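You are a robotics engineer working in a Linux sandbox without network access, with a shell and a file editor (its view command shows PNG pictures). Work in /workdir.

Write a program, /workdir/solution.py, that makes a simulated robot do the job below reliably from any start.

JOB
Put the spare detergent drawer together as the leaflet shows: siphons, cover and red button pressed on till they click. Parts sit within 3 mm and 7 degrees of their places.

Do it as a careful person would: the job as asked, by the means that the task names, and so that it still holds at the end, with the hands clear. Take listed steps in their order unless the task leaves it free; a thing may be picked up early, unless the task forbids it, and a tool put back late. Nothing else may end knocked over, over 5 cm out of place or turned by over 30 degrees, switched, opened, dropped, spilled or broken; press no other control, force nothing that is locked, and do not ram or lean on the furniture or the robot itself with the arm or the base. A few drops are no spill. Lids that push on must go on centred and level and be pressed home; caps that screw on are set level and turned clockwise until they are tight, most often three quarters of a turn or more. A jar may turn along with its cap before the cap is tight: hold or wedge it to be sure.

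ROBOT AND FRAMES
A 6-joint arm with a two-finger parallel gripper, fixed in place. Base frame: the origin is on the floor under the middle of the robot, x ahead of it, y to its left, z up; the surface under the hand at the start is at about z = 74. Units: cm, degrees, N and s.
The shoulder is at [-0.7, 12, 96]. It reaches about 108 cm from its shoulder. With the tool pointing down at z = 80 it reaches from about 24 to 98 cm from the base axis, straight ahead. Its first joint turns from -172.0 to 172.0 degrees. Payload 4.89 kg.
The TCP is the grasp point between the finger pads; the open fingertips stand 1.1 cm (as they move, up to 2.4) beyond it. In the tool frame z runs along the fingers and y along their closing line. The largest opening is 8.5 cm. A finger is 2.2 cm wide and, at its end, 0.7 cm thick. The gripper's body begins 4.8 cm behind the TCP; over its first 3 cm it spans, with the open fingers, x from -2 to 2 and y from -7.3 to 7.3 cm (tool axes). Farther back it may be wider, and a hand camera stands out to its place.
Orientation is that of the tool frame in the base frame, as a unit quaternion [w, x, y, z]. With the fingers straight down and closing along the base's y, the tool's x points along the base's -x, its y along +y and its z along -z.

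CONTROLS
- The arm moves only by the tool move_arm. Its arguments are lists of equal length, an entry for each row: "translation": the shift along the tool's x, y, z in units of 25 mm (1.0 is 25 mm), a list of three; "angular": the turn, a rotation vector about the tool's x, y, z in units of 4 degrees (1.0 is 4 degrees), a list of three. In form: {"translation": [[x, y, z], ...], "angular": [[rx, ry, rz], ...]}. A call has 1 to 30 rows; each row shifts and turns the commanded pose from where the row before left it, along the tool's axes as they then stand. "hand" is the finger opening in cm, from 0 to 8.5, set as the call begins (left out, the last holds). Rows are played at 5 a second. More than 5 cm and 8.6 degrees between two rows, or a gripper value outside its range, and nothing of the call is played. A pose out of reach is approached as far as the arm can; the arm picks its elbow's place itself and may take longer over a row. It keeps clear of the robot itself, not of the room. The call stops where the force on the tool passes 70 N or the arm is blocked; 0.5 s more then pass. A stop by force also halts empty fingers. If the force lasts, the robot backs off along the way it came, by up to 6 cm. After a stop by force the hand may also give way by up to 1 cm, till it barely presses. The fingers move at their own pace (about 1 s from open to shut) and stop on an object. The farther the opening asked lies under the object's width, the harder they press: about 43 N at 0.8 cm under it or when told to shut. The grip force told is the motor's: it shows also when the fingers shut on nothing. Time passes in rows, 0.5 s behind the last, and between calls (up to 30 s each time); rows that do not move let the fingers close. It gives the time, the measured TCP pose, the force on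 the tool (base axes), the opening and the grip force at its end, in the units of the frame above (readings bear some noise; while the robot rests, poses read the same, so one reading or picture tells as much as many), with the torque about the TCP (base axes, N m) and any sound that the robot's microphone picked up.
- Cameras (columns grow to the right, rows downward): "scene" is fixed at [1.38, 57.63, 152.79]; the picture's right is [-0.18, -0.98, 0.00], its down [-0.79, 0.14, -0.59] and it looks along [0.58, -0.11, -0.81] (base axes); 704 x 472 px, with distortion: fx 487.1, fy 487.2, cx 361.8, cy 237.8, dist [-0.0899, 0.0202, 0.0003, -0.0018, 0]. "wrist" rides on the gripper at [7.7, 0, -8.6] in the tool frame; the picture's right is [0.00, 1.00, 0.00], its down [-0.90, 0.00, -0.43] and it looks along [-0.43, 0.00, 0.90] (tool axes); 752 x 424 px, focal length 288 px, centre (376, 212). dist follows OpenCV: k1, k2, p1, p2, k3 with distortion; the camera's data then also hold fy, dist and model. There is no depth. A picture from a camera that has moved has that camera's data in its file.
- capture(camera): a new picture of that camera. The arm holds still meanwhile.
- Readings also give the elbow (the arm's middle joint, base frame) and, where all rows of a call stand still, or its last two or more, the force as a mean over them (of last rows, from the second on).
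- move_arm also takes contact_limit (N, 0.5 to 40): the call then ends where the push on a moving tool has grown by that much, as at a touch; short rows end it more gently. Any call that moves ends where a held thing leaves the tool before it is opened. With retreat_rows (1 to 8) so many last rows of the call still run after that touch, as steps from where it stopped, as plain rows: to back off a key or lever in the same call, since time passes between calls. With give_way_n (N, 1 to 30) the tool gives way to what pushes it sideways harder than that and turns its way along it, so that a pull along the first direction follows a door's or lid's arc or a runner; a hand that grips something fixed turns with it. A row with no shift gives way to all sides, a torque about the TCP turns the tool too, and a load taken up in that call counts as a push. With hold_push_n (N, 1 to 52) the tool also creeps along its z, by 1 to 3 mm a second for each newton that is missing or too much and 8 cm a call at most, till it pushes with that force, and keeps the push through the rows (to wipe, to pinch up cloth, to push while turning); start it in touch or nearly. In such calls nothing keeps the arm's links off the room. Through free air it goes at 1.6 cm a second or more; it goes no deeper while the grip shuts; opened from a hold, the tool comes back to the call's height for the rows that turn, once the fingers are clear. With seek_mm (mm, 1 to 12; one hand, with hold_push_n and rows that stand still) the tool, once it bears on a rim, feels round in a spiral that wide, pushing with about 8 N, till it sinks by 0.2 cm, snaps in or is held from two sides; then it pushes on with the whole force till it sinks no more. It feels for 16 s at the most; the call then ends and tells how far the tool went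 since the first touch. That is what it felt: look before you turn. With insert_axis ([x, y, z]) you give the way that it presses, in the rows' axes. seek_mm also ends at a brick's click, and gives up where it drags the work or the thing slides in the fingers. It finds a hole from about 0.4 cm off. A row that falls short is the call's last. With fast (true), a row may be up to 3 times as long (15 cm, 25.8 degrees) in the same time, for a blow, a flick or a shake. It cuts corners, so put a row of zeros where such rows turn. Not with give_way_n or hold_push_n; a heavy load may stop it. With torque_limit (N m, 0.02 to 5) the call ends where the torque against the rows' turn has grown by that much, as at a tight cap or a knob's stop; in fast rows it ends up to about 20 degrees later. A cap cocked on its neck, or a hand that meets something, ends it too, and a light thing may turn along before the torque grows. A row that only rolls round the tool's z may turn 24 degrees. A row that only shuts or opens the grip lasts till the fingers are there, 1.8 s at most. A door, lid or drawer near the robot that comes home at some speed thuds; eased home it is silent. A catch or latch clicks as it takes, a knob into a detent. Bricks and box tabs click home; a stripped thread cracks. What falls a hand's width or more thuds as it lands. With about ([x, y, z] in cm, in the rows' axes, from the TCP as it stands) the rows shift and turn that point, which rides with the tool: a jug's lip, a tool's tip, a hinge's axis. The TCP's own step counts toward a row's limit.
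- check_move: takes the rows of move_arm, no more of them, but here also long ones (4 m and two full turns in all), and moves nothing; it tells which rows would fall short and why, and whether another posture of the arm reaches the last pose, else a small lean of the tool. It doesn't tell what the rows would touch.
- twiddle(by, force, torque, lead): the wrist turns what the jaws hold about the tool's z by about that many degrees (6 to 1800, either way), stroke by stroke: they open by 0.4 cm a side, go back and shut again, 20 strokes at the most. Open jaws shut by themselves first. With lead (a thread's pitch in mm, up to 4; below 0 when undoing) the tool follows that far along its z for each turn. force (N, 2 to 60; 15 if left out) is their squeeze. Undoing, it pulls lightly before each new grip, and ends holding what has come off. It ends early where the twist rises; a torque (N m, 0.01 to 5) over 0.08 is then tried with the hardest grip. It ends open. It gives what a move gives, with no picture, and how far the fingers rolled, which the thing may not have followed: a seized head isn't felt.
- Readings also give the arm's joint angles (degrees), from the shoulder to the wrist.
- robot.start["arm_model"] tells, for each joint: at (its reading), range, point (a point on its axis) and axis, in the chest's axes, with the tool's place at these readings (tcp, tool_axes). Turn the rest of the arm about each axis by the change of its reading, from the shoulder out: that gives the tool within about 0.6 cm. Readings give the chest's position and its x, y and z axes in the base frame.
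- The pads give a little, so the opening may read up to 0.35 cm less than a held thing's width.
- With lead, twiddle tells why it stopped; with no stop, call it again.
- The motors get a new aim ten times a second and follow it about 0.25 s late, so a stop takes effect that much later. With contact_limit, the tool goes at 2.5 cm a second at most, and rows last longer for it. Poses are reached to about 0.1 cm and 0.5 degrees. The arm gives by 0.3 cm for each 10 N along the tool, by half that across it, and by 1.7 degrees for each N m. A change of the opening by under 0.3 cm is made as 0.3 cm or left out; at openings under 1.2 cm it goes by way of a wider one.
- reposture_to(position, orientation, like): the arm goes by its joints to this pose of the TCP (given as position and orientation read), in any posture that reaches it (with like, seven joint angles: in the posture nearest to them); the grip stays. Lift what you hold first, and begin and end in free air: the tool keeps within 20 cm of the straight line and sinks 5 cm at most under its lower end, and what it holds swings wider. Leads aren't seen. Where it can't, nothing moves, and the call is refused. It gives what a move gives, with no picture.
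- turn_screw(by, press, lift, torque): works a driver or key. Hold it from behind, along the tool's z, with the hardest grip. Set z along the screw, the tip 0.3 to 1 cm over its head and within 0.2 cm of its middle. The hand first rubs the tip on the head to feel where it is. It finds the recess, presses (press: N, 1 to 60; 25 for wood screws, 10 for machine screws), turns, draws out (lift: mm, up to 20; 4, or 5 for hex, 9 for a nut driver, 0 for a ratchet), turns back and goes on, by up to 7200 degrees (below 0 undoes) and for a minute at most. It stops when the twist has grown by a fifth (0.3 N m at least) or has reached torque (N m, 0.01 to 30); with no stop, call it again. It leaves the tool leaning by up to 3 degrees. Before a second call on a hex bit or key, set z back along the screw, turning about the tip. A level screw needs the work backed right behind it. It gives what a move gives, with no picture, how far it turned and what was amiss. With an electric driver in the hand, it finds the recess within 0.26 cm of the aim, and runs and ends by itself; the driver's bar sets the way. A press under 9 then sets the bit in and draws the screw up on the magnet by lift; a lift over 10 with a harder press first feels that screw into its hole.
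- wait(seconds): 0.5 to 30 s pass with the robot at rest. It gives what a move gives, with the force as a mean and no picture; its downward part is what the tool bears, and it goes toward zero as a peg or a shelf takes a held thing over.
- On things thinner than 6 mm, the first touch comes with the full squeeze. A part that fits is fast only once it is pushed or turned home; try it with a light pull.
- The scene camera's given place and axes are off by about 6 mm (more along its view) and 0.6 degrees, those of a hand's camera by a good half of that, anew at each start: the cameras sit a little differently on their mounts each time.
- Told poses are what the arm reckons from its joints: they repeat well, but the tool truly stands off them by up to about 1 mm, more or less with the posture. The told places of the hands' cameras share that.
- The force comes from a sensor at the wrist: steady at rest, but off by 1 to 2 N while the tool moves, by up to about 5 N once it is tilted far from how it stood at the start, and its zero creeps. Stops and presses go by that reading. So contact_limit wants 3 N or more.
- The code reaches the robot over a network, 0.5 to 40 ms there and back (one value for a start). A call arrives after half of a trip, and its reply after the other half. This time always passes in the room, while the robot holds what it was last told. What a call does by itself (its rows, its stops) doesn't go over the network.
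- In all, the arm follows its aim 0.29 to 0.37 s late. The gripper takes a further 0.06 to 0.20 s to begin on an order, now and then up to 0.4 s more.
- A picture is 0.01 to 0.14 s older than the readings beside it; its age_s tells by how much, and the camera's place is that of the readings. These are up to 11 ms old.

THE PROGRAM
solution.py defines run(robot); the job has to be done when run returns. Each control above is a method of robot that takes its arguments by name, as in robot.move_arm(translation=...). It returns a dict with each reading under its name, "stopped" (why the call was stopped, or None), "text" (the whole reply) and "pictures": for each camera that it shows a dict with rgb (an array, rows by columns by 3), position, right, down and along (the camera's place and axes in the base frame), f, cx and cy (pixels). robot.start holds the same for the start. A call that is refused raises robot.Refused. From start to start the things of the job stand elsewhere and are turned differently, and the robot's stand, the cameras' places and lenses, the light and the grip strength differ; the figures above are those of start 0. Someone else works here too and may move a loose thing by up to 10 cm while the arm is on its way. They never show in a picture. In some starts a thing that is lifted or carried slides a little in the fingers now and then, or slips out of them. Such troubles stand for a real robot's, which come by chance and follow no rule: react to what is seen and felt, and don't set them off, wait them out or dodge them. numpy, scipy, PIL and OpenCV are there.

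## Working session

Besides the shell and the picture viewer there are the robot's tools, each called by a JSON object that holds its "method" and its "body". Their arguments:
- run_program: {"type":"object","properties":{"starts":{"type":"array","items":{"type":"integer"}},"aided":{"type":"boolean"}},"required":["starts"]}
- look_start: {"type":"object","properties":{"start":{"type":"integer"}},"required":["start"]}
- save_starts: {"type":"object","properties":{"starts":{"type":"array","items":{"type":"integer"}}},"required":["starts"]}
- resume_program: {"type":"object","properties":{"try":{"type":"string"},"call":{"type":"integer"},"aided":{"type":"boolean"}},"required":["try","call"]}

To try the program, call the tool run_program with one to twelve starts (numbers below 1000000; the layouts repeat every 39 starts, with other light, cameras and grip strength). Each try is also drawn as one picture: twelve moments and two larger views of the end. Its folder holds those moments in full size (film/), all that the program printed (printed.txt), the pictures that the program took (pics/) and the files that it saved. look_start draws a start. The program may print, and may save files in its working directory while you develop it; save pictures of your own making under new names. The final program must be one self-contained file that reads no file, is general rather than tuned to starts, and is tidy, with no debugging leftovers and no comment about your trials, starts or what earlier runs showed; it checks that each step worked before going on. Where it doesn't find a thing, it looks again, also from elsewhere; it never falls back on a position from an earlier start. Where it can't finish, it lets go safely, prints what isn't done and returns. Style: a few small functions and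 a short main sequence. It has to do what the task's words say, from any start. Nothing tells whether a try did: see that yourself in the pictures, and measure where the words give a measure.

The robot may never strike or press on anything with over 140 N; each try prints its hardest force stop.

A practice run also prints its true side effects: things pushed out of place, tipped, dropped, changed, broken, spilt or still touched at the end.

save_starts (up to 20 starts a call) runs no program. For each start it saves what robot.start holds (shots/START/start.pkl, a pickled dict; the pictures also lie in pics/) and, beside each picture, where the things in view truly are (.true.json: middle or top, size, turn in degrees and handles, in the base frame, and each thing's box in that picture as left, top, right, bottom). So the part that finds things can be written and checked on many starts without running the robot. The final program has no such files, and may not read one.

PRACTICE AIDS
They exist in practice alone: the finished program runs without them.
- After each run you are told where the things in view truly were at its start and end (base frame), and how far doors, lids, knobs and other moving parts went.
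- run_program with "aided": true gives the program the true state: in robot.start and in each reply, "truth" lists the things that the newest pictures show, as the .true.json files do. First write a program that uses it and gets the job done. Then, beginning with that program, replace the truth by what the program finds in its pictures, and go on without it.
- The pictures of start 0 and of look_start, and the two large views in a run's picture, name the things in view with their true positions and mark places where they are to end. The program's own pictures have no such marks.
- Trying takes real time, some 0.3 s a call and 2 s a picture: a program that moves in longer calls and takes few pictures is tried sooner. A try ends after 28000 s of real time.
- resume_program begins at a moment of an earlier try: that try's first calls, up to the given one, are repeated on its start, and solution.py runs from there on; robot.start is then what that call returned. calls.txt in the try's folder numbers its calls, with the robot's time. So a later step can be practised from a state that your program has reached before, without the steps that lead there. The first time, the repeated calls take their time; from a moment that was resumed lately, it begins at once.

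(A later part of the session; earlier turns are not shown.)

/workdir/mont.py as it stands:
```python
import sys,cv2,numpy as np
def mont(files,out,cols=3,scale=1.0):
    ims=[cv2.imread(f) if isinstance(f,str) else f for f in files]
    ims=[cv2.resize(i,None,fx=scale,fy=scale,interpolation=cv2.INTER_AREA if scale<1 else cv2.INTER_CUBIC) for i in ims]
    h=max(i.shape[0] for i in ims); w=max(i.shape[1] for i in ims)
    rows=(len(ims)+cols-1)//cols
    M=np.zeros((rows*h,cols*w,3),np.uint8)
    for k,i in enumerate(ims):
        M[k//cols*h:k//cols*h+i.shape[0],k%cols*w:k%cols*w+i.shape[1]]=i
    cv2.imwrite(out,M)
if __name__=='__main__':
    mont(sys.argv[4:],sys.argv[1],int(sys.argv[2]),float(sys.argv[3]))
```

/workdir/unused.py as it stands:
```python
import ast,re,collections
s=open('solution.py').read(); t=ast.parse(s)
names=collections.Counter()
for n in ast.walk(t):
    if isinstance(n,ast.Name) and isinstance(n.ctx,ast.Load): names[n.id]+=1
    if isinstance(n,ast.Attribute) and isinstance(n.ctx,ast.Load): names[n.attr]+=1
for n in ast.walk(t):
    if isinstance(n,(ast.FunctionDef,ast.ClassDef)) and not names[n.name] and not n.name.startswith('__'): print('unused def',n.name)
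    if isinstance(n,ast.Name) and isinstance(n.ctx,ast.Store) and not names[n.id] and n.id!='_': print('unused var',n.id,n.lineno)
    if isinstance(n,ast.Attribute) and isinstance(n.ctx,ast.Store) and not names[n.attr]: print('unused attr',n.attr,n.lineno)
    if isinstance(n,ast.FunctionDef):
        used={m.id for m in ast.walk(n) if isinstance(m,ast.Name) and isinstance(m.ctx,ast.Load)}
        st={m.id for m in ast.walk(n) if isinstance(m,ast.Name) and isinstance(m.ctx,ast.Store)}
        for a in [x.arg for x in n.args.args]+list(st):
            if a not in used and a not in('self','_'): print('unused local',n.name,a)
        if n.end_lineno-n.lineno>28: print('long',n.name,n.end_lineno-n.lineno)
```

```bash
cd /workdir && cat src/60_skills.py src/90_main.py; cat dev.py x5.py build.py
```

```text
# ---------------------------------------------------------------- handling

IN_PLANE = np.array([1, 0, 1, 0, 1, 0])
NUDGES = [(0, 0), (0.12, 0.1), (-0.12, -0.1)]
# How a held part may have moved between the pads since it was taken (across, along the closing line, up): hardly,
# straight down or anyhow. With each, how many pixels to search and how much better the picture must then agree.
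SLIPS = [(spread((0.04, 0.05, 0.04), (0.25, 0.5, 0.25)), 4, 0),
         (spread((0.03, 0.05, 0.5), (0.25, 0.4, 0.25)), 25, 0.06),
         (spread((0.4, 0.1, 0.5), (4, 10, 4)), 30, 0.22)]


def pick(worker, part, plan):
    """Take a part as planned, after a last look from just above it."""
    arm, bench = worker.arm, worker.bench
    side = plan.source[:3, :3] @ plan.side
    worker.planner.failed.append(plan.source @ plan.grasp)
    worker.travel(shift(*(STANDOFF * side)) @ plan.source @ plan.grasp, plan.opening)
    seen, share = fit(part, plan.source, [arm.look()], level(0.2, 0.03, 2, 0.4), bench.solids(part), search=8)
    goal = seen @ plan.grasp
    if share < 0.3 or apart(goal, plan.source @ plan.grasp)[0] > 0.6:
        raise Trouble(f"the {part.name} has moved")
    arm.align(shift(*((STANDOFF - 0.5) * side)) @ goal)
    if arm.slide(goal[:3, 3] - arm.pose[:3, 3], 0.5, contact_limit=7) and apart(arm.pose, goal)[0] > 0.2:
        raise Trouble(f"the fingers met something over the {part.name}")
    off = IN_PLANE * to_twist(inv(arm.pose) @ goal)
    arm.set_gap(plan.width - 1.0)
    worker.plan = plan
    if not worker.gripping:
        arm.set_gap(max(plan.opening, arm.gap + 0.7))
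        raise Trouble(f"the fingers missed the {part.name}")
    worker.planner.failed.pop()
    worker.held = part
    worker.in_hand = worker.as_taken = from_twist(off) @ inv(plan.grasp)
    del bench.poses[part]
    worker.rise()


def sense_load(worker, view):
    """Measure how the held part sits in the fingers, in which it may have slid."""
    arm, part, plan = worker.arm, worker.held, worker.plan
    across = unit(np.cross(arm.pose[:3, 1], Z))
    pads = frame(np.c_[across, arm.pose[:3, 1], np.cross(across, arm.pose[:3, 1])],
                 apply(arm.pose, (0, 0, fingertip(plan.width) - 0.6)))
    fits = [fit(part, arm.pose @ worker.as_taken, [view], sigma, worker.bench.solids(), search, pivot=pads) + (margin,)
            for sigma, search, margin in SLIPS]
    pose, share, _ = max(fits, key=lambda f: f[1] - f[2])
    if share < 0.2 or not worker.gripping:
        raise Trouble(f"the {part.name} is not seen in the hand")
    worker.in_hand = inv(arm.pose) @ pose


def let_go(worker):
    """Open the fingers a little and draw them off the part, the way that they came."""
    arm, pose = worker.arm, worker.load
    arm.set_gap(arm.gap + 0.7)
    worker.bench.poses[worker.held], worker.held = pose, None
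    arm.slide(2.5 * unit(0.5 * Z + pose[:3, :3] @ worker.plan.side), 0.5)


def put_down(worker, target):
    """Set the held part on the ground."""
    arm = worker.arm
    worker.travel(shift(z=2.5) @ target @ inv(worker.in_hand))
    sense_load(worker, arm.look())
    arm.align(shift(z=1.0) @ target @ inv(worker.in_hand))
    arm.slide(-2.6 * Z, 0.15, contact_limit=4)
    let_go(worker)


def aim(worker):
    """Line the held part up over its seat, by pictures that show both. Returns the seat's pose."""
    arm, bench, part = worker.arm, worker.bench, worker.held
    for _ in range(4):
        view = arm.look()
        sense_load(worker, view)
        screens = [(part.shape, worker.load)] + bench.solids()[2:]
        tub, share = fit(TUB_BODY, bench.tub, [view], level(0.1, 0.06, 0.3, 0.1), screens, search=6)
        if share < 0.3:
            raise Trouble("the tub is not where it was")
        seat = tub @ inv(bench.tub) @ bench.seat(part, worker.plan.target)
        goal = seat @ shift(z=part.entry + 0.9) @ inv(worker.in_hand)
        distance, angle = apart(arm.pose, goal)
        if angle > 0.3 or distance > 0.3:
            arm.align(goal)
        if angle < 1 and distance < 0.3:
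            break
    return seat


def insert(worker):
    """Lower the held part into its seat as far as it goes lightly, and let go of it."""
    arm, part, target = worker.arm, worker.held, worker.plan.target
    planned = worker.bench.seat(part, target)
    worker.planner.failed.append(target @ worker.plan.grasp)
    worker.travel(planned @ shift(z=part.entry + 1.6) @ inv(worker.in_hand))
    for nudge in NUDGES:
        seat = aim(worker)

        def height():
            return (inv(seat) @ worker.load)[2, 3]

        if not arm.slide(apply(seat, (*nudge, part.entry + 0.4)) - worker.load[:3, 3], 0.4, contact_limit=8):
            if not arm.slide(-0.9 * seat[:3, 2], 0.15, contact_limit=6):
                arm.slide((target[2, 3] - planned[2, 3] - 0.45 - height()) * seat[:3, 2], 0.3, contact_limit=8)
        if height() > part.engaged and not arm.clicked:
            arm.seek()
        if not worker.gripping:
            raise Trouble(f"the {part.name} slipped out")
        if height() < part.engaged or arm.clicked:
            return let_go(worker)
        arm.slide((1 + max(0, part.entry - height())) * Z, 0.5)
    raise Trouble(f"the {part.name} does not go in")


def press(worker, part):
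    """Push a part home with the shut fingertips, no harder than it takes."""
    arm, bench = worker.arm, worker.bench
    seat = bench.seat(part, bench.poses[part])
    if -0.3 < worker.touch(apply(seat, part.press), part.engaged + 0.7, part) < part.engaged + 0.1:
        for force in (15, 27, 39, 52) if part.clicks else (15, 27):
            if not arm.clicked:
                arm.push(force)
        bench.poses[part] = seat
    arm.slide(4 * Z, 1.0)


def make_room(worker, part):
    """Move the loose part that is nearest to a hemmed-in one into the open."""
    bench, planner = worker.bench, worker.planner
    skin = apply(bench.poses[part], part.shape.skin)
    gaps = {other: other.shape.distance(apply(inv(pose), skin)).min()
            for other, pose in bench.poses.items() if other is not part and other not in worker.done}
    for other in sorted((other for other in gaps if gaps[other] < 8), key=gaps.get):
        worker.examine(other)
        if plan := planner.transfer(other, bench.poses[other], planner.open_places(other, [bench.poses[other]])):
            pick(worker, other, plan)
            return put_down(worker, plan.target)
    raise Trouble(f"the fingers can't get at the {part.name}")


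def bring(worker, part):
    """Take a part one move nearer to its seat. Returns whether it is now in there."""
    worker.examine(part)
    bench, pose = worker.bench, worker.bench.poses[part]
    worker.arm.clicked = False
    if bench.holds(part, pose):
        return True
    plan = worker.planner.next_move(part, pose)
    if plan is None:
        make_room(worker, part)
        return False
    pick(worker, part, plan)
    if bench.holds(part, plan.target):
        insert(worker)
        return True
    put_down(worker, plan.target)
    return False


def make_fast(worker, part):
    """Press a part that is in its seat home where it needs that. Returns whether it is home."""
    if part.clicks:
        press(worker, part)
        return worker.arm.clicked
    if worker.inspect([part]):
        press(worker, part)
        return not worker.inspect([part])
    return True


def recover(worker):
    """Get the hand empty and clear after something went wrong."""
    arm, bench, part = worker.arm, worker.bench, worker.held
    if part:
        arm.play([arm.pose] * 3)
        if not worker.gripping:
            bench.poses[part] = bench.set_down(part.shape, worker.load, apply(worker.load, part.shape.middle))
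            worker.held = None
        else:
            worker.travel(shift(z=3) @ worker.planner.parking(part, worker.plan) @ inv(worker.in_hand))
            arm.slide(-3.6 * Z, 0.2, contact_limit=4)
            let_go(worker)
    worker.rise()


def install(worker, part):
    """Bring a part into its seat and make it fast, trying again after trouble. Returns whether that worked."""
    worker.planner.failed.clear()
    for _ in range(16):
        try:
            recover(worker)
            if bring(worker, part) and make_fast(worker, part):
                worker.done.add(part)
                return True
        except Trouble as trouble:
            print(f"{part.name}: {trouble}; trying again")
    return False


def get_bearings(arm):
    """Find the tub from where the arm stands, and then the parts. Returns the worker."""
    board = rough_tub([View(arm.robot.capture(camera="scene")["pictures"]["scene"]), arm.look()])
    if board is None:
        raise Trouble("the work board is not to be seen")
    worker = Worker(arm, board @ turn(Z, 180 * (board[:2, 1] @ board[:2, 3] < 0)))
    overview = worker.tour(worker.planner.viewpoints(board[:3, 3], 45, 1, (12, 24)))
    tub = find_tub(overview) if overview else None
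    if tub is None:
        raise Trouble("the tub is not to be seen")
    worker.bench.tub, arm.gain = tub, overview[0].gain
    views = overview + worker.learn_camera()
    for view in views:
        view.pose = view.told @ arm.fault
    worker.survey(3, views)
    return worker


def set_up(arm):
    """Get the bearings, from one place after another. Returns the worker, or None."""
    home = arm.pose
    for step in ((0, 0, 0), (0, -20, 8), (0, 20, 8), (-12, 0, 12)):
        try:
            arm.slide(max(0, home[2, 3] - arm.pose[2, 3]) * Z)
            arm.move(arm.swing(arm.pose, shift(*step) @ home))
            return get_bearings(arm)
        except Trouble as trouble:
            print(f"{trouble}; looking again from elsewhere")
    return None


def check(worker):
    """Look over all the parts that show, and put right those that have left their seats."""
    recover(worker)
    showing = [part for part in PARTS[::-1] if part in worker.done and part.shape is not SIPHON]
    for part in reversed(worker.inspect(showing) if showing else []):
        worker.done.remove(part)
        install(worker, part)


def withdraw(worker):
    """Set down whatever is still held, and leave the hand open and well over the work."""
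    if worker.held and worker.gripping:
        worker.arm.slide(-(worker.bench.headroom(worker.held.shape, worker.load) + 0.6) * Z, 0.3, contact_limit=4)
        let_go(worker)
    worker.rise()
    worker.arm.slide(8 * Z, hand=WIDE_OPEN)
def run(robot):
    worker = set_up(Arm(robot))
    if worker is None:
        print("Not done: the tub was not found, so no part has been put in.")
        return
    for part in PARTS:
        if not install(worker, part):
            break
    for step in (check, recover, withdraw):
        try:
            step(worker)
        except Trouble as trouble:
            print(f"At the end: {trouble}.")
    missing = [part.name for part in PARTS if part not in worker.done]
    print(f"Not done: {', '.join(missing)}." if missing else "The drawer is put together.")
# ---- development wrapper (not part of the solution)
import sys as _sys, pickle as _pickle, time as _time, traceback as _tb, os as _os
np.set_printoptions(precision=2,suppress=True,linewidth=170)
_LOG=open('log.txt','w'); _S={'n':0,'pic':0,'w':None,'truth':{},'t':0}
_TN={GREEN_SIPHON:'green siphon',BLUE_SIPHON:'blue siphon',GREY_GRILLE:'grey powder grille',BLUE_COVER:'pale blue siphon cover',TEAL_GATE:'teal liquid gate',RED_BUTTON:'red release button',FRONT_PANEL:'drawer front panel',GEL_INSERT:'yellow gel insert'}
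def L(*a): print(*a,file=_LOG,flush=True)
def _tw(p):
    t=to_twist(p); return f'{t[:3]} {np.degrees(t[3:]).round(1)}'
class _Robot:
    def __init__(s,r): s.r=r; s.start=r.start; s.Refused=r.Refused
    def __getattr__(s,name):
        f=getattr(s.r,name)
        def call(**k):
            _S['n']+=1; r=f(**k)
            for t in r.get('truth') or []: _S['truth'][t['name']]=t
            if name=='capture':
                _S['pic']+=1; _S['last']=r['pictures'][k['camera']]
            else:
                o={a:b for a,b in k.items() if a not in('translation','angular')}
                w=_S['w']; p=tool_pose(r); loc=apply(inv(w.bench.tub),p[:3,3]) if w else p[:3,3]
                tx=r['text']; snd=[l for l in tx.split('\n') if l.startswith('heard') or 'first touch' in l or 'seek' in l.lower() or 'sank' in l.lower()]
                L(f"   #{_S['n']} t{r.get('t',0):.0f} {len(k.get('translation',[]))}r {o} -> {loc} tilt {180-tilt(p):.1f} F{np.array(r['ft_force']).round(0)} gap {r['finger_gap']:.2f}/{r['finger_force']:.0f}", (r['stopped'] or '')[:70], ' '.join(snd)[:260])
            return r
        return call
def _wrap(owner,name,after=None):
    f=getattr(owner,name) if not isinstance(owner,dict) else owner[name]
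    def g(*a,**k):
        if not after: L(name.upper(),*[x.name for x in a if isinstance(x,Part)])
        r=f(*a,**k)
        if after: after(r,*a,**k)
        return r
    if isinstance(owner,dict): owner[name]=g
    else: setattr(owner,name,g)
def _look(v,arm):
    v.n=_S['n']; w=_S['w']
    _pickle.dump(dict(pic=_S['last'],gain=v.gain,mount=arm.mount,fault=arm.fault,gap=arm.gap,tool=arm.pose,tub=w and w.bench.tub,poses=w and {p.name:x for p,x in w.bench.poses.items()},held=w and w.held and (w.held.name,w.in_hand,w.plan.width),truth=dict(_S['truth'])),open(f'v{v.n:03d}.pkl','wb'))
    L(f'   #{v.n} picture')
def _vs(part,pose):
    t=_S['truth'].get(_TN[part])
    if not t or pose is None: return ''
    return f"vs truth {apply(pose,part.shape.middle)-t['centre']} tilt {t.get('tilt')}"
def _where(part,pose):
    if pose is None: return 'None'
    p=inv(_S['w'].bench.tub)@pose
    return f'{apply(p,part.shape.middle)} tilt {tilt(p):.1f} yaw {np.degrees(np.arctan2(p[1,0],p[0,0])):.0f} {_vs(part,pose)}'
_wrap(Arm,'look',_look)
_wrap(Worker,'__init__',lambda r,w,*a: _S.update(w=w))
_wrap(Bench,'locate',lambda r,b,part,*a,**k: L(f'  locate {part.name} {r[1]:.2f}',_where(part,r[0])))
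_wrap(Planner,'transfer',lambda r,pl,part,*a: L('  plan',part.name,r and f'w{r.width} open {r.opening:.1f} lean {180-tilt(r.source@r.grasp):.0f}->{180-tilt(r.target@r.grasp):.0f} tip {apply(r.grasp,(0,0,fingertip(r.width)))} side {r.source[:3,:3]@r.side} to {apply(inv(pl.bench.tub),r.target[:3,3])}'))
_wrap(Worker,'touch',lambda r,*a: L(f'  touch {r:.2f}'))
_wrap(Worker,'inspect',lambda r,*a: L('  astray',[p.name for p in r]))
_wrap(globals(),'calibrate',lambda r,*a: L('  calibrate',r[0][:3,3],_tw(r[1]),r[2]))
_wrap(globals(),'sense_load',lambda r,w,*a: L('  in hand',_tw(w.in_hand@w.plan.grasp),_vs(w.held,w.load)))
_fit=fit
def fit(body,guess,views,*a,**k):
    r=_fit(body,guess,views,*a,**k); who=_sys._getframe(1).f_code.co_name
    if who not in('rate','calibrate','levelled','panel_marks'):
        L(f"  fit[{who}] {getattr(body,'name','tub')} share {r[1]:.2f} moved {_tw(inv(guess)@r[0])}",_vs(body,r[0]) if isinstance(body,Part) else '')
        _pickle.dump((getattr(body,'name','tub'),[getattr(v,'n',0) for v in views],guess,r[0]),open(f'fits.pkl','ab'))
    return r
for _n in ('make_room','pick','put_down','insert','press','let_go','install'): _wrap(globals(),_n)
_ti=Trouble.__init__
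def _tinit(s,*a): L('TROUBLE',*a); _ti(s,*a)
Trouble.__init__=_tinit
_run=run
def run(robot):
    t0=_time.process_time()
    try: _run(_Robot(robot))
    except Exception: L(_tb.format_exc()); __import__("builtins").print("CRASH")
    L('cpu',_time.process_time()-t0)
import builtins as _b
def _run(robot):
    rng=np.random.default_rng(int(np.asarray(robot.start['pictures']['wrist']['rgb']).sum()))
    w=set_up(Arm(robot)); arm=w.arm
    for part in PARTS[:2]: install(w,part)
    part=GREY_GRILLE
    w.examine(part); plan=w.planner.next_move(part,w.bench.poses[part])
    goal=shift(*(w.bench.tub[:3,:3]@(rng.uniform(-1.5,2.5),rng.uniform(-4,1),0)))@(plan.target@plan.grasp@turn(Z,rng.uniform(-15,15))@turn(X,rng.uniform(-6,6)))
    try:
        pick(w,part,plan); w.travel(w.over(goal)); arm.slide(w.bench.tub[:3,:3]@(-4,2,0),hand=2.0); arm.set_gap(0.2)
    except Trouble: pass
    L('DROPPED'); lim=_S['n']+330; ex=w.examine
    def examine(p):
        if _S['n']>lim: raise Trouble('dev limit')
        ex(p)
    w.examine=examine
    _b.print('RESULT',install(w,part))
def print(*a,**k):
    if k.get('file'): _b.print(*a,**k)
import glob,sys
def source(last='99'):
    return '\n\n'.join(open(f).read() for f in sorted(glob.glob('/workdir/src/*.py')) if f.split('/')[-1][:2]<=last)
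if __name__=='__main__':
    s=source()
    for extra in sys.argv[1:]: s+='\n\n'+open(extra).read()
    open('/workdir/solution.py','w').write(s)
```

```bash
cd /workdir && python build.py && awk 'length>120' solution.py | wc -l && python unused.py; python -c "import solution" && wc -l solution.py && md5sum solution.py && rm -rf tmp/src_026 && cp -r src tmp/src_026 && cp solution.py tmp/solution_026.py; ls runs
```

```text
0
unused def run
1732 solution.py
9c7138777778aa6fc60198b0c061c7a3  solution.py
002_start1
004_start0
005_start15
005_start2
005_start4
006_start4
007_start4
008_start0
008_start2
009_start1
009_start11
009_start14
009_start16
009_start18
009_start21
009_start3
009_start4
009_start5
009_start7
009_start8
009_start9
010_start0
011_start0
012_start2
012_start4
013_start16
013_start18
013_start2
013_start5
014_start1
015_start10
015_start12
015_start6
016_start10
016_start12
016_start13
016_start17
016_start19
016_start20
016_start22
016_start23
016_start24
016_start3
016_start6
016_start7
017_start10
017_start13
017_start17
017_start20
017_start22
017_start24
017_start26
017_start33
018_start10
018_start17
018_start20
018_start22
018_start24
018_start25
018_start27
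018_start28
018_start29
018_start30
018_start33
018_start7
019_start26
019_start31
019_start32
019_start34
019_start35
019_start36
019_start37
019_start38
019_start39
019_start40
019_start41
019_start68
020_start10
020_start17
020_start20
020_start22
020_start24
020_start26
020_start33
020_start35
021_start42
021_start43
021_start44
021_start47
021_start48
021_start50
021_start52
021_start53
021_start54
021_start55
021_start57
021_start60
022_start117
022_start118
022_start119
022_start120
022_start121
022_start122
022_start123
022_start124
022_start125
022_start126
022_start127
022_start128
023_start0
023_start1
023_start11
023_start14
023_start16
023_start2
023_start3
023_start4
023_start5
023_start7
023_start8
023_start9
024_start0
024_start1
024_start11
024_start2
024_start3
024_start4
024_start5
024_start7
024_start8
024_start9
025_start0
025_start1
025_start11
025_start14
025_start2
025_start3
025_start6
025_start7
025_start8
025_start9
```

{"method": "run_program", "body": {"starts": [129,130,131,132,133,134,135,136,137,138,139,140]}}

```text
start 129: the program ran to its end; ended at 751 s after 355 calls; force stops 0; side effects: none; picture: runs/026_start129/film.png
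truly, at the start (base frame, cm): teal liquid gate middle [46.0, 68.0, 78.0], turned -45.0 degrees; grey powder grille middle [71.5, 23.4, 78.0], turned -45.0 degrees; yellow gel insert middle [48.8, 57.7, 78.0], turned -138.0 degrees; drawer front panel middle [38.5, 54.1, 78.4], turned -45.0 degrees; blue siphon middle [50.6, 68.5, 76.0], turned 79.0 degrees; green siphon middle [44.9, 45.9, 76.0], turned 130.0 degrees; pale blue siphon cover middle [73.2, 37.2, 76.3], turned -45.0 degrees; red release button middle [84.9, 37.3, 76.3], turned -176.0 degrees; drawer work board middle [58.3, 45.6, 75.1], turned -45.0 degrees; detergent drawer tub middle [60.0, 47.4, 77.4], turned -45.0 degrees
truly, at the end (base frame, cm): teal liquid gate middle [59.5, 51.7, 78.4], turned -45.0 degrees; grey powder grille middle [65.7, 48.6, 78.4], turned -45.0 degrees; yellow gel insert middle [52.7, 44.8, 78.4], turned 135.0 degrees; drawer front panel middle [52.8, 40.1, 78.5], turned -45.0 degrees; blue siphon middle [57.5, 40.6, 77.5], turned -113.0 degrees; green siphon middle [61.9, 44.9, 77.5], turned -165.0 degrees; pale blue siphon cover middle [59.7, 42.7, 80.4], turned -45.0 degrees; red release button middle [63.7, 55.8, 79.3], turned -45.0 degrees; detergent drawer tub middle [60.1, 47.3, 77.4], turned -45.0 degrees; drawer work board middle [58.3, 45.6, 75.1], turned -45.0 degrees; drawer leaflet middle [83.8, 59.9, 87.3], turned -45.0 degrees
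The drawer is put together.

start 130: the program ran to its end; ended at 839 s after 393 calls; force stops 0; side effects: none; picture: runs/026_start130/film.png
truly, at the start (base frame, cm): teal liquid gate middle [56.6, 71.5, 78.0], turned -45.0 degrees; grey powder grille middle [82.1, 26.9, 78.0], turned -45.0 degrees; yellow gel insert middle [67.2, 63.6, 78.0], turned -152.0 degrees; drawer front panel middle [49.1, 57.6, 78.4], turned -45.0 degrees; blue siphon middle [57.7, 62.6, 76.0], turned -64.0 degrees; green siphon middle [61.8, 40.0, 76.0], turned -160.0 degrees; pale blue siphon cover middle [87.6, 41.5, 76.3], turned -45.0 degrees; red release button middle [92.7, 29.8, 76.3], turned -32.0 degrees
truly, at the end (base frame, cm): teal liquid gate middle [70.2, 55.2, 78.4], turned -45.0 degrees; grey powder grille middle [76.2, 52.1, 78.4], turned -45.0 degrees; yellow gel insert middle [63.2, 48.2, 78.4], turned 135.0 degrees; drawer front panel middle [63.5, 43.6, 78.5], turned -45.0 degrees; blue siphon middle [68.2, 44.1, 77.5], turned 90.0 degrees; green siphon middle [72.5, 48.4, 77.5], turned -179.0 degrees; pale blue siphon cover middle [70.3, 46.2, 80.4], turned -45.0 degrees; red release button middle [74.3, 59.3, 79.3], turned -45.0 degrees; detergent drawer tub middle [70.7, 50.8, 77.4], turned -45.0 degrees; drawer work board middle [68.9, 49.1, 75.1], turned -45.0 degrees; drawer leaflet middle [80.8, 74.5, 87.3], turned -44.0 degrees
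The drawer is put together.

start 131: the program ran to its end; ended at 970 s after 433 calls; force stops 0; side effects: none; picture: runs/026_start131/film.png
truly, at the start (base frame, cm): teal liquid gate middle [56.6, 57.3, 78.0], turned -45.0 degrees; grey powder grille middle [82.1, 12.8, 78.0], turned -45.0 degrees; yellow gel insert middle [64.1, 53.2, 78.0], turned -31.0 degrees; drawer front panel middle [44.8, 31.2, 75.3], turned 167.0 degrees; blue siphon middle [55.8, 48.0, 76.0], turned -143.0 degrees; green siphon middle [56.1, 22.1, 74.9], turned -89.0 degrees; pale blue siphon cover middle [89.3, 24.4, 76.3], turned -58.0 degrees; red release button middle [74.3, 21.7, 76.3], turned -126.0 degrees
truly, at the end (base frame, cm): teal liquid gate middle [70.2, 41.1, 78.4], turned -45.0 degrees; grey powder grille middle [76.3, 38.0, 78.4], turned -45.0 degrees; yellow gel insert middle [63.2, 34.1, 78.4], turned -45.0 degrees; drawer front panel middle [63.5, 29.5, 78.5], turned -45.0 degrees; blue siphon middle [68.1, 30.0, 77.5], turned 60.0 degrees; green siphon middle [72.5, 34.3, 77.5], turned 165.0 degrees; pale blue siphon cover middle [70.3, 32.1, 80.4], turned -45.0 degrees; red release button middle [74.3, 45.2, 79.3], turned -45.0 degrees; detergent drawer tub middle [70.7, 36.7, 77.4], turned -45.0 degrees; drawer work board middle [68.9, 35.0, 75.1], turned -45.0 degrees; drawer leaflet middle [90.6, 53.5, 87.3], turned -44.0 degrees
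front panel: stopped in row 9: the held thing left the tool; the commanded pose is now the measured one; trying again
The drawer is put together.

start 132: the program ran to its end; ended at 835 s after 376 calls; force stops 1, the hardest at 76 N; side effects: none; picture: runs/026_start132/film.png
truly, at the start (base frame, cm): teal liquid gate middle [46.0, 68.0, 78.0], turned -45.0 degrees; grey powder grille middle [71.5, 23.4, 78.0], turned -45.0 degrees; yellow gel insert middle [52.5, 58.9, 78.0], turned -54.0 degrees; drawer front panel middle [38.5, 54.0, 78.4], turned -45.0 degrees; blue siphon middle [72.2, 45.0, 76.0], turned -180.0 degrees; green siphon middle [59.8, 20.8, 74.9], turned -99.0 degrees; pale blue siphon cover middle [73.2, 37.1, 76.3], turned -45.0 degrees; red release button middle [84.1, 30.3, 76.3], turned -55.0 degrees
truly, at the end (base frame, cm): teal liquid gate middle [59.6, 51.8, 78.4], turned -45.0 degrees; grey powder grille middle [65.6, 48.8, 78.4], turned -45.0 degrees; yellow gel insert middle [52.7, 44.8, 78.4], turned -44.0 degrees; drawer front panel middle [52.9, 40.2, 78.5], turned -45.0 degrees; blue siphon middle [57.6, 40.7, 77.5], turned 17.0 degrees; green siphon middle [61.9, 45.0, 77.5], turned -136.0 degrees; pale blue siphon cover middle [59.8, 42.8, 80.4], turned -45.0 degrees; red release button middle [63.7, 55.9, 79.3], turned -45.0 degrees; detergent drawer tub middle [60.1, 47.4, 77.4], turned -45.0 degrees; drawer work board middle [58.4, 45.7, 75.1], turned -45.0 degrees; drawer leaflet middle [78.0, 62.8, 87.3], turned -44.0 degrees
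green siphon: the fingers met something over the green siphon; trying again
The drawer is put together.

start 133: the program ran to its end; ended at 791 s after 355 calls; force stops 0; side effects: none; picture: runs/026_start133/film.png
truly, at the start (base frame, cm): teal liquid gate middle [56.6, 64.4, 78.0], turned -45.0 degrees; grey powder grille middle [82.1, 19.9, 78.0], turned -45.0 degrees; yellow gel insert middle [62.0, 56.8, 78.0], turned -33.0 degrees; drawer front panel middle [57.3, 38.5, 78.4], turned -37.0 degrees; blue siphon middle [61.1, 65.2, 76.0], turned 65.0 degrees; green siphon middle [67.9, 19.3, 74.9], turned -52.0 degrees; pale blue siphon cover middle [85.9, 36.6, 76.3], turned 40.0 degrees; red release button middle [93.9, 28.1, 76.3], turned 121.0 degrees; detergent drawer tub middle [70.7, 43.8, 77.4], turned -45.0 degrees; drawer work board middle [68.9, 42.1, 75.1], turned -45.0 degrees
truly, at the end (base frame, cm): teal liquid gate middle [70.2, 48.2, 78.4], turned -45.0 degrees; grey powder grille middle [76.3, 45.1, 78.4], turned -45.0 degrees; yellow gel insert middle [63.2, 41.2, 78.4], turned -45.0 degrees; drawer front panel middle [63.5, 36.5, 78.5], turned -45.0 degrees; blue siphon middle [68.2, 37.0, 77.5], turned -120.0 degrees; green siphon middle [72.5, 41.3, 77.5], turned 60.0 degrees; pale blue siphon cover middle [70.4, 39.2, 80.4], turned 135.0 degrees; red release button middle [74.4, 52.2, 79.3], turned 135.0 degrees; detergent drawer tub middle [70.7, 43.8, 77.4], turned -45.0 degrees; drawer work board middle [68.9, 42.1, 75.1], turned -45.0 degrees; drawer leaflet middle [89.7, 60.6, 87.3], turned -41.0 degrees
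The drawer is put together.

start 134: the program ran to its end; ended at 729 s after 337 calls; force stops 0; side effects: none; picture: runs/026_start134/film.png
truly, at the start (base frame, cm): teal liquid gate middle [56.6, 64.4, 78.0], turned -45.0 degrees; grey powder grille middle [82.1, 19.9, 78.0], turned -45.0 degrees; yellow gel insert middle [64.5, 55.6, 78.0], turned -72.0 degrees; drawer front panel middle [42.8, 43.3, 77.3], turned 154.0 degrees; blue siphon middle [62.7, 63.8, 76.0], turned 155.0 degrees; green siphon middle [76.7, 23.6, 76.0], turned 67.0 degrees; pale blue siphon cover middle [85.3, 29.0, 76.3], turned -131.0 degrees; red release button middle [97.6, 27.6, 76.3], turned 168.0 degrees
truly, at the end (base frame, cm): teal liquid gate middle [70.1, 48.2, 78.4], turned -45.0 degrees; grey powder grille middle [76.2, 45.1, 78.4], turned -45.0 degrees; yellow gel insert middle [63.2, 41.2, 78.4], turned -45.0 degrees; drawer front panel middle [63.4, 36.6, 78.5], turned -45.0 degrees; blue siphon middle [68.1, 37.1, 77.5], turned 57.0 degrees; green siphon middle [72.4, 41.4, 77.5], turned 151.0 degrees; pale blue siphon cover middle [70.3, 39.2, 80.4], turned -45.0 degrees; red release button middle [74.3, 52.2, 79.3], turned 135.0 degrees; detergent drawer tub middle [70.6, 43.8, 77.4], turned -45.0 degrees; drawer work board middle [68.9, 42.1, 75.1], turned -45.0 degrees; drawer leaflet middle [89.2, 61.1, 87.3], turned -48.0 degrees
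The drawer is put together.

start 135: the program ran to its end; ended at 796 s after 374 calls; force stops 0; side effects: none; picture: runs/026_start135/film.png
truly, at the start (base frame, cm): teal liquid gate middle [60.2, 60.9, 78.0], turned -45.0 degrees; grey powder grille middle [85.6, 16.3, 78.0], turned -45.0 degrees; yellow gel insert middle [66.5, 53.0, 78.0], turned -134.0 degrees; drawer front panel middle [42.2, 41.2, 75.8], turned -16.0 degrees; blue siphon middle [57.9, 49.7, 76.0], turned 146.0 degrees; green siphon middle [73.1, 17.0, 74.9], turned 58.0 degrees; pale blue siphon cover middle [87.3, 30.1, 76.3], turned -45.0 degrees; red release button middle [98.6, 20.9, 76.3], turned -66.0 degrees
truly, at the end (base frame, cm): teal liquid gate middle [73.7, 44.6, 78.4], turned -45.0 degrees; grey powder grille middle [79.8, 41.5, 78.4], turned -45.0 degrees; yellow gel insert middle [66.7, 37.7, 78.4], turned 135.0 degrees; drawer front panel middle [67.0, 33.0, 78.5], turned -45.0 degrees; blue siphon middle [71.7, 33.5, 77.5], turned 150.0 degrees; green siphon middle [76.0, 37.8, 77.5], turned -61.0 degrees; pale blue siphon cover middle [73.9, 35.6, 80.4], turned -45.0 degrees; red release button middle [77.8, 48.7, 79.3], turned -45.0 degrees; detergent drawer tub middle [74.2, 40.2, 77.4], turned -45.0 degrees; drawer work board middle [72.5, 38.5, 75.1], turned -45.0 degrees; drawer leaflet middle [84.3, 63.2, 87.3], turned -47.0 degrees
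The drawer is put together.

start 136: the program ran to its end; ended at 780 s after 356 calls; force stops 0; side effects: none; picture: runs/026_start136/film.png
truly, at the start (base frame, cm): teal liquid gate middle [46.0, 68.0, 78.0], turned -45.0 degrees; grey powder grille middle [71.5, 23.4, 78.0], turned -45.0 degrees; yellow gel insert middle [54.5, 60.5, 78.0], turned -145.0 degrees; drawer front panel middle [31.4, 49.5, 78.0], turned -10.0 degrees; blue siphon middle [41.2, 58.6, 76.0], turned 128.0 degrees; green siphon middle [55.2, 24.5, 74.9], turned -79.0 degrees; pale blue siphon cover middle [72.3, 37.1, 76.3], turned 122.0 degrees; red release button middle [81.2, 33.4, 76.3], turned -78.0 degrees
truly, at the end (base frame, cm): teal liquid gate middle [59.6, 51.6, 78.4], turned -45.0 degrees; grey powder grille middle [65.6, 48.6, 78.4], turned -45.0 degrees; yellow gel insert middle [52.6, 44.6, 78.4], turned 135.0 degrees; drawer front panel middle [52.9, 40.1, 78.5], turned -45.0 degrees; blue siphon middle [57.5, 40.6, 77.5], turned 164.0 degrees; green siphon middle [61.9, 44.9, 77.5], turned -134.0 degrees; pale blue siphon cover middle [59.7, 42.7, 80.4], turned 135.0 degrees; red release button middle [63.7, 55.8, 79.3], turned -45.0 degrees; detergent drawer tub middle [60.1, 47.3, 77.4], turned -45.0 degrees; drawer work board middle [58.3, 45.6, 75.1], turned -45.0 degrees; drawer leaflet middle [80.6, 58.4, 87.3], turned -45.0 degrees
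grey grille: the grey grille is not to be seen; trying again
The drawer is put together.

start 137: the program ran to its end; ended at 869 s after 391 calls; force stops 0; side effects: none; picture: runs/026_start137/film.png
truly, at the start (base frame, cm): teal liquid gate middle [46.0, 68.0, 78.0], turned -45.0 degrees; grey powder grille middle [71.5, 23.4, 78.0], turned -45.0 degrees; yellow gel insert middle [42.0, 59.9, 78.0], turned 43.0 degrees; drawer front panel middle [32.0, 46.3, 77.3], turned -71.0 degrees; blue siphon middle [48.3, 58.6, 76.0], turned -2.0 degrees; green siphon middle [57.3, 19.8, 74.9], turned -76.0 degrees; pale blue siphon cover middle [75.5, 34.1, 76.3], turned 35.0 degrees; red release button middle [87.5, 34.5, 76.3], turned 95.0 degrees; detergent drawer tub middle [60.0, 47.4, 77.4], turned -45.0 degrees; drawer work board middle [58.3, 45.6, 75.1], turned -45.0 degrees
truly, at the end (base frame, cm): teal liquid gate middle [59.5, 51.7, 78.4], turned -45.0 degrees; grey powder grille middle [65.6, 48.6, 78.4], turned -45.0 degrees; yellow gel insert middle [52.6, 44.7, 78.4], turned -45.0 degrees; drawer front panel middle [52.8, 40.1, 78.5], turned -45.0 degrees; blue siphon middle [57.5, 40.6, 77.5], turned 164.0 degrees; green siphon middle [61.8, 44.9, 77.5], turned -121.0 degrees; pale blue siphon cover middle [59.7, 42.7, 80.4], turned 135.0 degrees; red release button middle [63.7, 55.8, 79.3], turned 135.0 degrees; detergent drawer tub middle [60.0, 47.3, 77.4], turned -45.0 degrees; drawer work board middle [58.3, 45.6, 75.1], turned -45.0 degrees; drawer leaflet middle [79.6, 61.9, 87.3], turned -45.0 degrees
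front panel: stopped in row 6: the held thing left the tool; the commanded pose is now the measured one; trying again
front panel: stopped in row 5: the held thing left the tool; the commanded pose is now the measured one; trying again
The drawer is put together.

start 138: the program ran to its end; ended at 829 s after 385 calls; force stops 0; side effects: none; picture: runs/026_start138/film.png
truly, at the start (base frame, cm): teal liquid gate middle [46.0, 60.9, 78.0], turned -45.0 degrees; grey powder grille middle [71.5, 16.4, 78.0], turned -45.0 degrees; yellow gel insert middle [52.3, 55.2, 78.0], turned -45.0 degrees; drawer front panel middle [26.0, 45.3, 75.2], turned -43.0 degrees; blue siphon middle [47.7, 44.3, 76.0], turned 23.0 degrees; green siphon middle [52.0, 27.7, 76.0], turned -109.0 degrees; pale blue siphon cover middle [73.1, 27.3, 76.3], turned -28.0 degrees; red release button middle [85.9, 18.1, 75.0], turned -134.0 degrees; detergent drawer tub middle [60.1, 40.3, 77.4], turned -45.0 degrees; drawer work board middle [58.3, 38.6, 75.1], turned -45.0 degrees
truly, at the end (base frame, cm): teal liquid gate middle [59.6, 44.6, 78.4], turned -45.0 degrees; grey powder grille middle [65.6, 41.5, 78.4], turned -45.0 degrees; yellow gel insert middle [52.5, 37.7, 78.4], turned -45.0 degrees; drawer front panel middle [52.8, 33.1, 78.5], turned -45.0 degrees; blue siphon middle [57.5, 33.5, 77.5], turned 17.0 degrees; green siphon middle [61.8, 37.8, 77.5], turned -161.0 degrees; pale blue siphon cover middle [59.7, 35.7, 80.4], turned -45.0 degrees; red release button middle [63.6, 48.7, 79.3], turned 135.0 degrees; detergent drawer tub middle [60.0, 40.3, 77.4], turned -45.0 degrees; drawer work board middle [58.3, 38.6, 75.1], turned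 -45.0 degrees; drawer leaflet middle [74.8, 60.3, 87.3], turned -48.0 degrees
The drawer is put together.

start 139: the program ran to its end; ended at 813 s after 378 calls; force stops 0; side effects: none; picture: runs/026_start139/film.png
truly, at the start (base frame, cm): teal liquid gate middle [60.2, 60.9, 78.0], turned -45.0 degrees; grey powder grille middle [85.6, 16.3, 78.0], turned -45.0 degrees; yellow gel insert middle [66.5, 55.2, 78.0], turned -45.0 degrees; drawer front panel middle [40.4, 43.4, 75.8], turned -77.0 degrees; blue siphon middle [89.4, 36.4, 76.0], turned 142.0 degrees; green siphon middle [67.2, 19.3, 74.9], turned -35.0 degrees; pale blue siphon cover middle [84.6, 27.3, 76.3], turned -138.0 degrees; red release button middle [99.8, 24.5, 76.3], turned 132.0 degrees
truly, at the end (base frame, cm): teal liquid gate middle [73.7, 44.6, 78.4], turned -45.0 degrees; grey powder grille middle [79.8, 41.5, 78.4], turned -45.0 degrees; yellow gel insert middle [66.7, 37.6, 78.4], turned -45.0 degrees; drawer front panel middle [67.0, 33.0, 78.5], turned -45.0 degrees; blue siphon middle [71.7, 33.5, 77.5], turned 30.0 degrees; green siphon middle [76.0, 37.8, 77.5], turned -179.0 degrees; pale blue siphon cover middle [73.9, 35.6, 80.4], turned -45.0 degrees; red release button middle [77.8, 48.7, 79.3], turned 135.0 degrees; detergent drawer tub middle [74.2, 40.2, 77.4], turned -45.0 degrees; drawer work board middle [72.5, 38.5, 75.1], turned -45.0 degrees; drawer leaflet middle [90.0, 59.2, 87.3], turned -50.0 degrees
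The drawer is put together.

start 140: the program ran to its end; ended at 722 s after 336 calls; force stops 0; side effects: none; picture: runs/026_start140/film.png
truly, at the start (base frame, cm): teal liquid gate middle [53.1, 60.9, 78.0], turned -45.0 degrees; grey powder grille middle [78.6, 16.3, 78.0], turned -45.0 degrees; yellow gel insert middle [50.3, 54.0, 78.0], turned 131.0 degrees; drawer front panel middle [39.4, 40.3, 75.2], turned -48.0 degrees; blue siphon middle [57.2, 51.5, 76.0], turned -174.0 degrees; green siphon middle [60.7, 16.1, 74.9], turned 168.0 degrees; pale blue siphon cover middle [80.3, 30.1, 76.3], turned -45.0 degrees; red release button middle [88.0, 28.8, 76.3], turned -23.0 degrees; detergent drawer tub middle [67.1, 40.3, 77.4], turned -45.0 degrees; drawer work board middle [65.4, 38.5, 75.1], turned -45.0 degrees
truly, at the end (base frame, cm): teal liquid gate middle [66.7, 44.6, 78.4], turned -45.0 degrees; grey powder grille middle [72.8, 41.5, 78.4], turned -45.0 degrees; yellow gel insert middle [59.7, 37.6, 78.4], turned 135.0 degrees; drawer front panel middle [60.0, 33.0, 78.5], turned -45.0 degrees; blue siphon middle [64.7, 33.5, 77.5], turned 106.0 degrees; green siphon middle [69.0, 37.8, 77.5], turned 166.0 degrees; pale blue siphon cover middle [66.8, 35.6, 80.4], turned -45.0 degrees; red release button middle [70.8, 48.7, 79.3], turned -45.0 degrees; detergent drawer tub middle [67.2, 40.2, 77.4], turned -45.0 degrees; drawer work board middle [65.4, 38.5, 75.1], turned -45.0 degrees; drawer leaflet middle [79.6, 61.8, 87.3], turned -48.0 degrees
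The drawer is put together.
```

```bash
cd /workdir && md5sum solution.py && ls runs/026_start132 && cat runs/026_start132/printed.txt && sed -n 1,90p runs/026_start132/calls.txt | cut -c1-230
```

```text
9c7138777778aa6fc60198b0c061c7a3  solution.py
calls.txt
film
film.png
pics
printed.txt
solution.py
green siphon: the fingers met something over the green siphon; trying again
The drawer is put together.
1 1.6 s move_arm
2 2.8 s move_arm
3 2.9 s capture
4 2.9 s capture
5 6.7 s move_arm
6 6.7 s capture
7 9.5 s move_arm
8 9.5 s capture
9 14.8 s move_arm
10 14.9 s capture
11 21.6 s move_arm
12 24.0 s move_arm
13 24.1 s capture
14 28.8 s move_arm
15 28.8 s capture
16 33.5 s move_arm
17 33.5 s capture
18 36.4 s move_arm
19 37.6 s move_arm
20 40.1 s move_arm
21 41.4 s move_arm
22 43.3 s move_arm
23 46.2 s move_arm
24 46.2 s capture
25 49.3 s move_arm
26 49.3 s capture
27 52.1 s move_arm
28 52.2 s capture
29 86.0 s move_arm
30 86.1 s capture
31 91.4 s move_arm
32 91.4 s capture
33 102.2 s move_arm
34 104.5 s move_arm
35 104.6 s capture
36 106.1 s move_arm
37 108.3 s move_arm
38 110.3 s move_arm
39 113.7 s move_arm
40 113.7 s capture
41 119.0 s move_arm
42 119.0 s capture
43 134.8 s move_arm
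44 137.2 s move_arm
45 137.2 s capture
46 138.7 s move_arm
47 141.0 s move_arm
48 142.2 s move_arm
49 144.5 s move_arm
50 146.2 s move_arm
51 149.7 s move_arm
52 149.7 s capture
53 151.3 s move_arm
54 154.1 s move_arm
55 155.4 s move_arm
56 157.3 s move_arm
57 159.1 s move_arm
58 160.5 s move_arm
59 160.5 s capture
60 165.8 s move_arm
61 165.9 s capture
62 175.4 s move_arm
63 177.9 s move_arm
64 178.0 s capture
65 179.5 s move_arm
66 181.8 s move_arm
67 183.0 s move_arm
68 185.3 s move_arm
69 190.2 s move_arm
70 193.7 s move_arm
71 193.7 s capture
72 195.3 s move_arm
73 197.8 s move_arm
74 199.1 s move_arm
75 200.9 s move_arm
76 202.8 s move_arm
77 205.0 s move_arm
78 205.1 s capture
79 210.4 s move_arm
80 210.4 s capture
81 218.5 s move_arm
82 220.0 s move_arm
83 220.0 s capture
84 221.5 s move_arm
85 223.8 s move_arm
86 225.3 s move_arm
87 227.5 s move_arm
88 230.8 s move_arm
89 233.0 s move_arm
90 233.1 s capture
```

View /workdir/runs/026_start132/film.png

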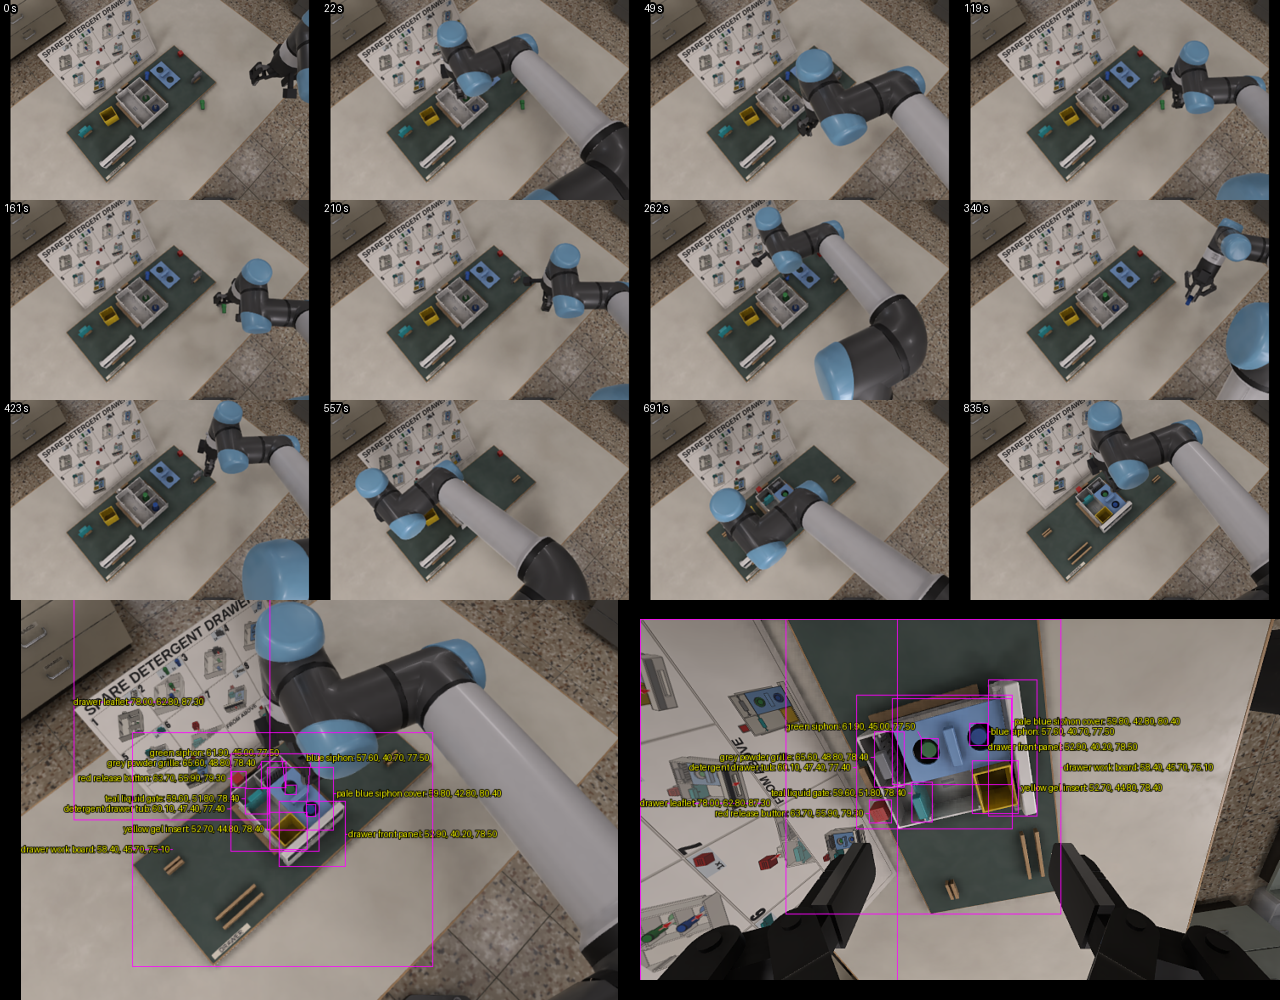

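```bash
cd /workdir && ls runs/026_start132/pics | head -30 && cat lg.sh && cat lib.py | head -60 && python build.py dev.py
```

```text
000_scene.json
000_scene.png
000_wrist.json
000_wrist.png
003_scene.json
003_scene.png
004_wrist.json
004_wrist.png
006_wrist.json
006_wrist.png
009_wrist.json
009_wrist.png
012_wrist.json
012_wrist.png
016_wrist.json
016_wrist.png
019_wrist.json
019_wrist.png
021_wrist.json
021_wrist.png
030_wrist.json
030_wrist.png
033_wrist.json
033_wrist.png
035_wrist.json
035_wrist.png
038_wrist.json
038_wrist.png
041_wrist.json
041_wrist.png
#!/bin/bash
# lg.sh run from to [width]: log between two patterns, without pictures and travel rows
awk -v a="$2" -v b="$3" 'index($0,a){p=1} p&&b!=""&&index($0,b){exit} p' runs/$1/log.txt | grep -v "picture$" | grep -v "hand': 8.5}" | grep -v "listcomp" | sed 's/stopped in row \([0-9]*\): the force on the tool changed.*/touch r\1/; s/fit\[sense_load\].*//; s/{.contact_limit.: \([0-9]*\)}/cl\1/; s/{.hand.: \([0-9.]\{1,4\}\)[0-9]*}/h\1/' | grep -v '^ *$' | cut -c1-${4:-150}
import sys,glob,pickle,json
sys.path.insert(0,'/workdir')
for _f in sorted(glob.glob('/workdir/src/*.py')):
    exec(compile(open(_f).read(),_f,'exec'))
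from mont import mont
np.set_printoptions(precision=3,suppress=True,linewidth=150)

class Fake:
    def __init__(s,st): s.start=st
def load(s):
    d=sorted(glob.glob(f'/workdir/runs/*_start{s}/rec.pkl'))[-1]
    st,rec=pickle.load(open(d,'rb')); arm=Arm(Fake(st)); V={}; T={t['name']:t for t in st['truth']}
    for tag,p,r in rec:
        if p is None: continue
        V[tag]=View(p,arm.gain).ride(arm.mount,arm.fault,r['finger_gap'])
        if arm.gain is None: arm.gain=V[tag].gain
        T.update({t['name']:t for t in r['truth']})
    return st,arm,V,T
def draw(view,items,k=2,crop=None):
    im=np.clip(view.rgb[...,::-1]*255,0,255).astype(np.uint8); im=cv2.resize(im,None,fx=k,fy=k,interpolation=cv2.INTER_CUBIC); allp=[]
    for n,(shape,pose) in enumerate(items):
        pts=shape.edges(apply(inv(pose),view.pose[:3,3]))[0]; px=(view.project(apply(pose,pts))+0.5)*k-0.5; allp.append(px)
        for p in np.clip(px,-1e4,1e4): cv2.circle(im,(int(p[0]*8),int(p[1]*8)),6,[(0,0,255),(0,255,0),(255,0,255),(0,255,255)][n%4],-1,cv2.LINE_AA,3)
    if crop:
        c=np.vstack(allp[:1]).mean(0) if len(allp[0]) else np.array([0,0]); im=cv2.getRectSubPix(im,(crop,crop),tuple(float(x) for x in c))
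    return im
S14=[0,1,2,3,4,5,7,8,9,11,14,16,18,21]
TN={GREEN_SIPHON:'green siphon',BLUE_SIPHON:'blue siphon',GREY_GRILLE:'grey powder grille',BLUE_COVER:'pale blue siphon cover',TEAL_GATE:'teal liquid gate',RED_BUTTON:'red release button',FRONT_PANEL:'drawer front panel',GEL_INSERT:'yellow gel insert'}
def cmp(part,pose,T):
    if pose is None: return 'NONE'
    t=T[TN[part]]; c=apply(pose,part.shape.middle)-t['centre']-np.array([0,0,0.15])
    tilt=np.degrees(np.arccos(np.clip(pose[2,2],-1,1))); yaw=np.degrees(np.arctan2(pose[1,0],pose[0,0]))
    return 'd %.2f dz %.2f tilt %3.0f/%3.0f dyaw %4.0f'%(np.linalg.norm(c[:2]),c[2],tilt,t.get('tilt',0),(yaw-t['yaw']+part.period/2)%part.period-part.period/2)
PN={p.name:p for p in PARTS}
def lv(run,n):
    d=pickle.load(open(f'/workdir/runs/{run}/v{n:03d}.pkl','rb'))
    v=View(d['pic'],d['gain']).ride(d['mount'],d['fault'],d['gap']); v.d=d; return v
def fits(run):
    f=open(f'/workdir/runs/{run}/fits.pkl','rb'); out=[]
    while True:
        try: out.append(pickle.load(f))
        except EOFError: return out
def pics(run): return sorted(int(f.split('/v')[-1][:-4]) for f in glob.glob(f'/workdir/runs/{run}/v[0-9]*.pkl'))
```

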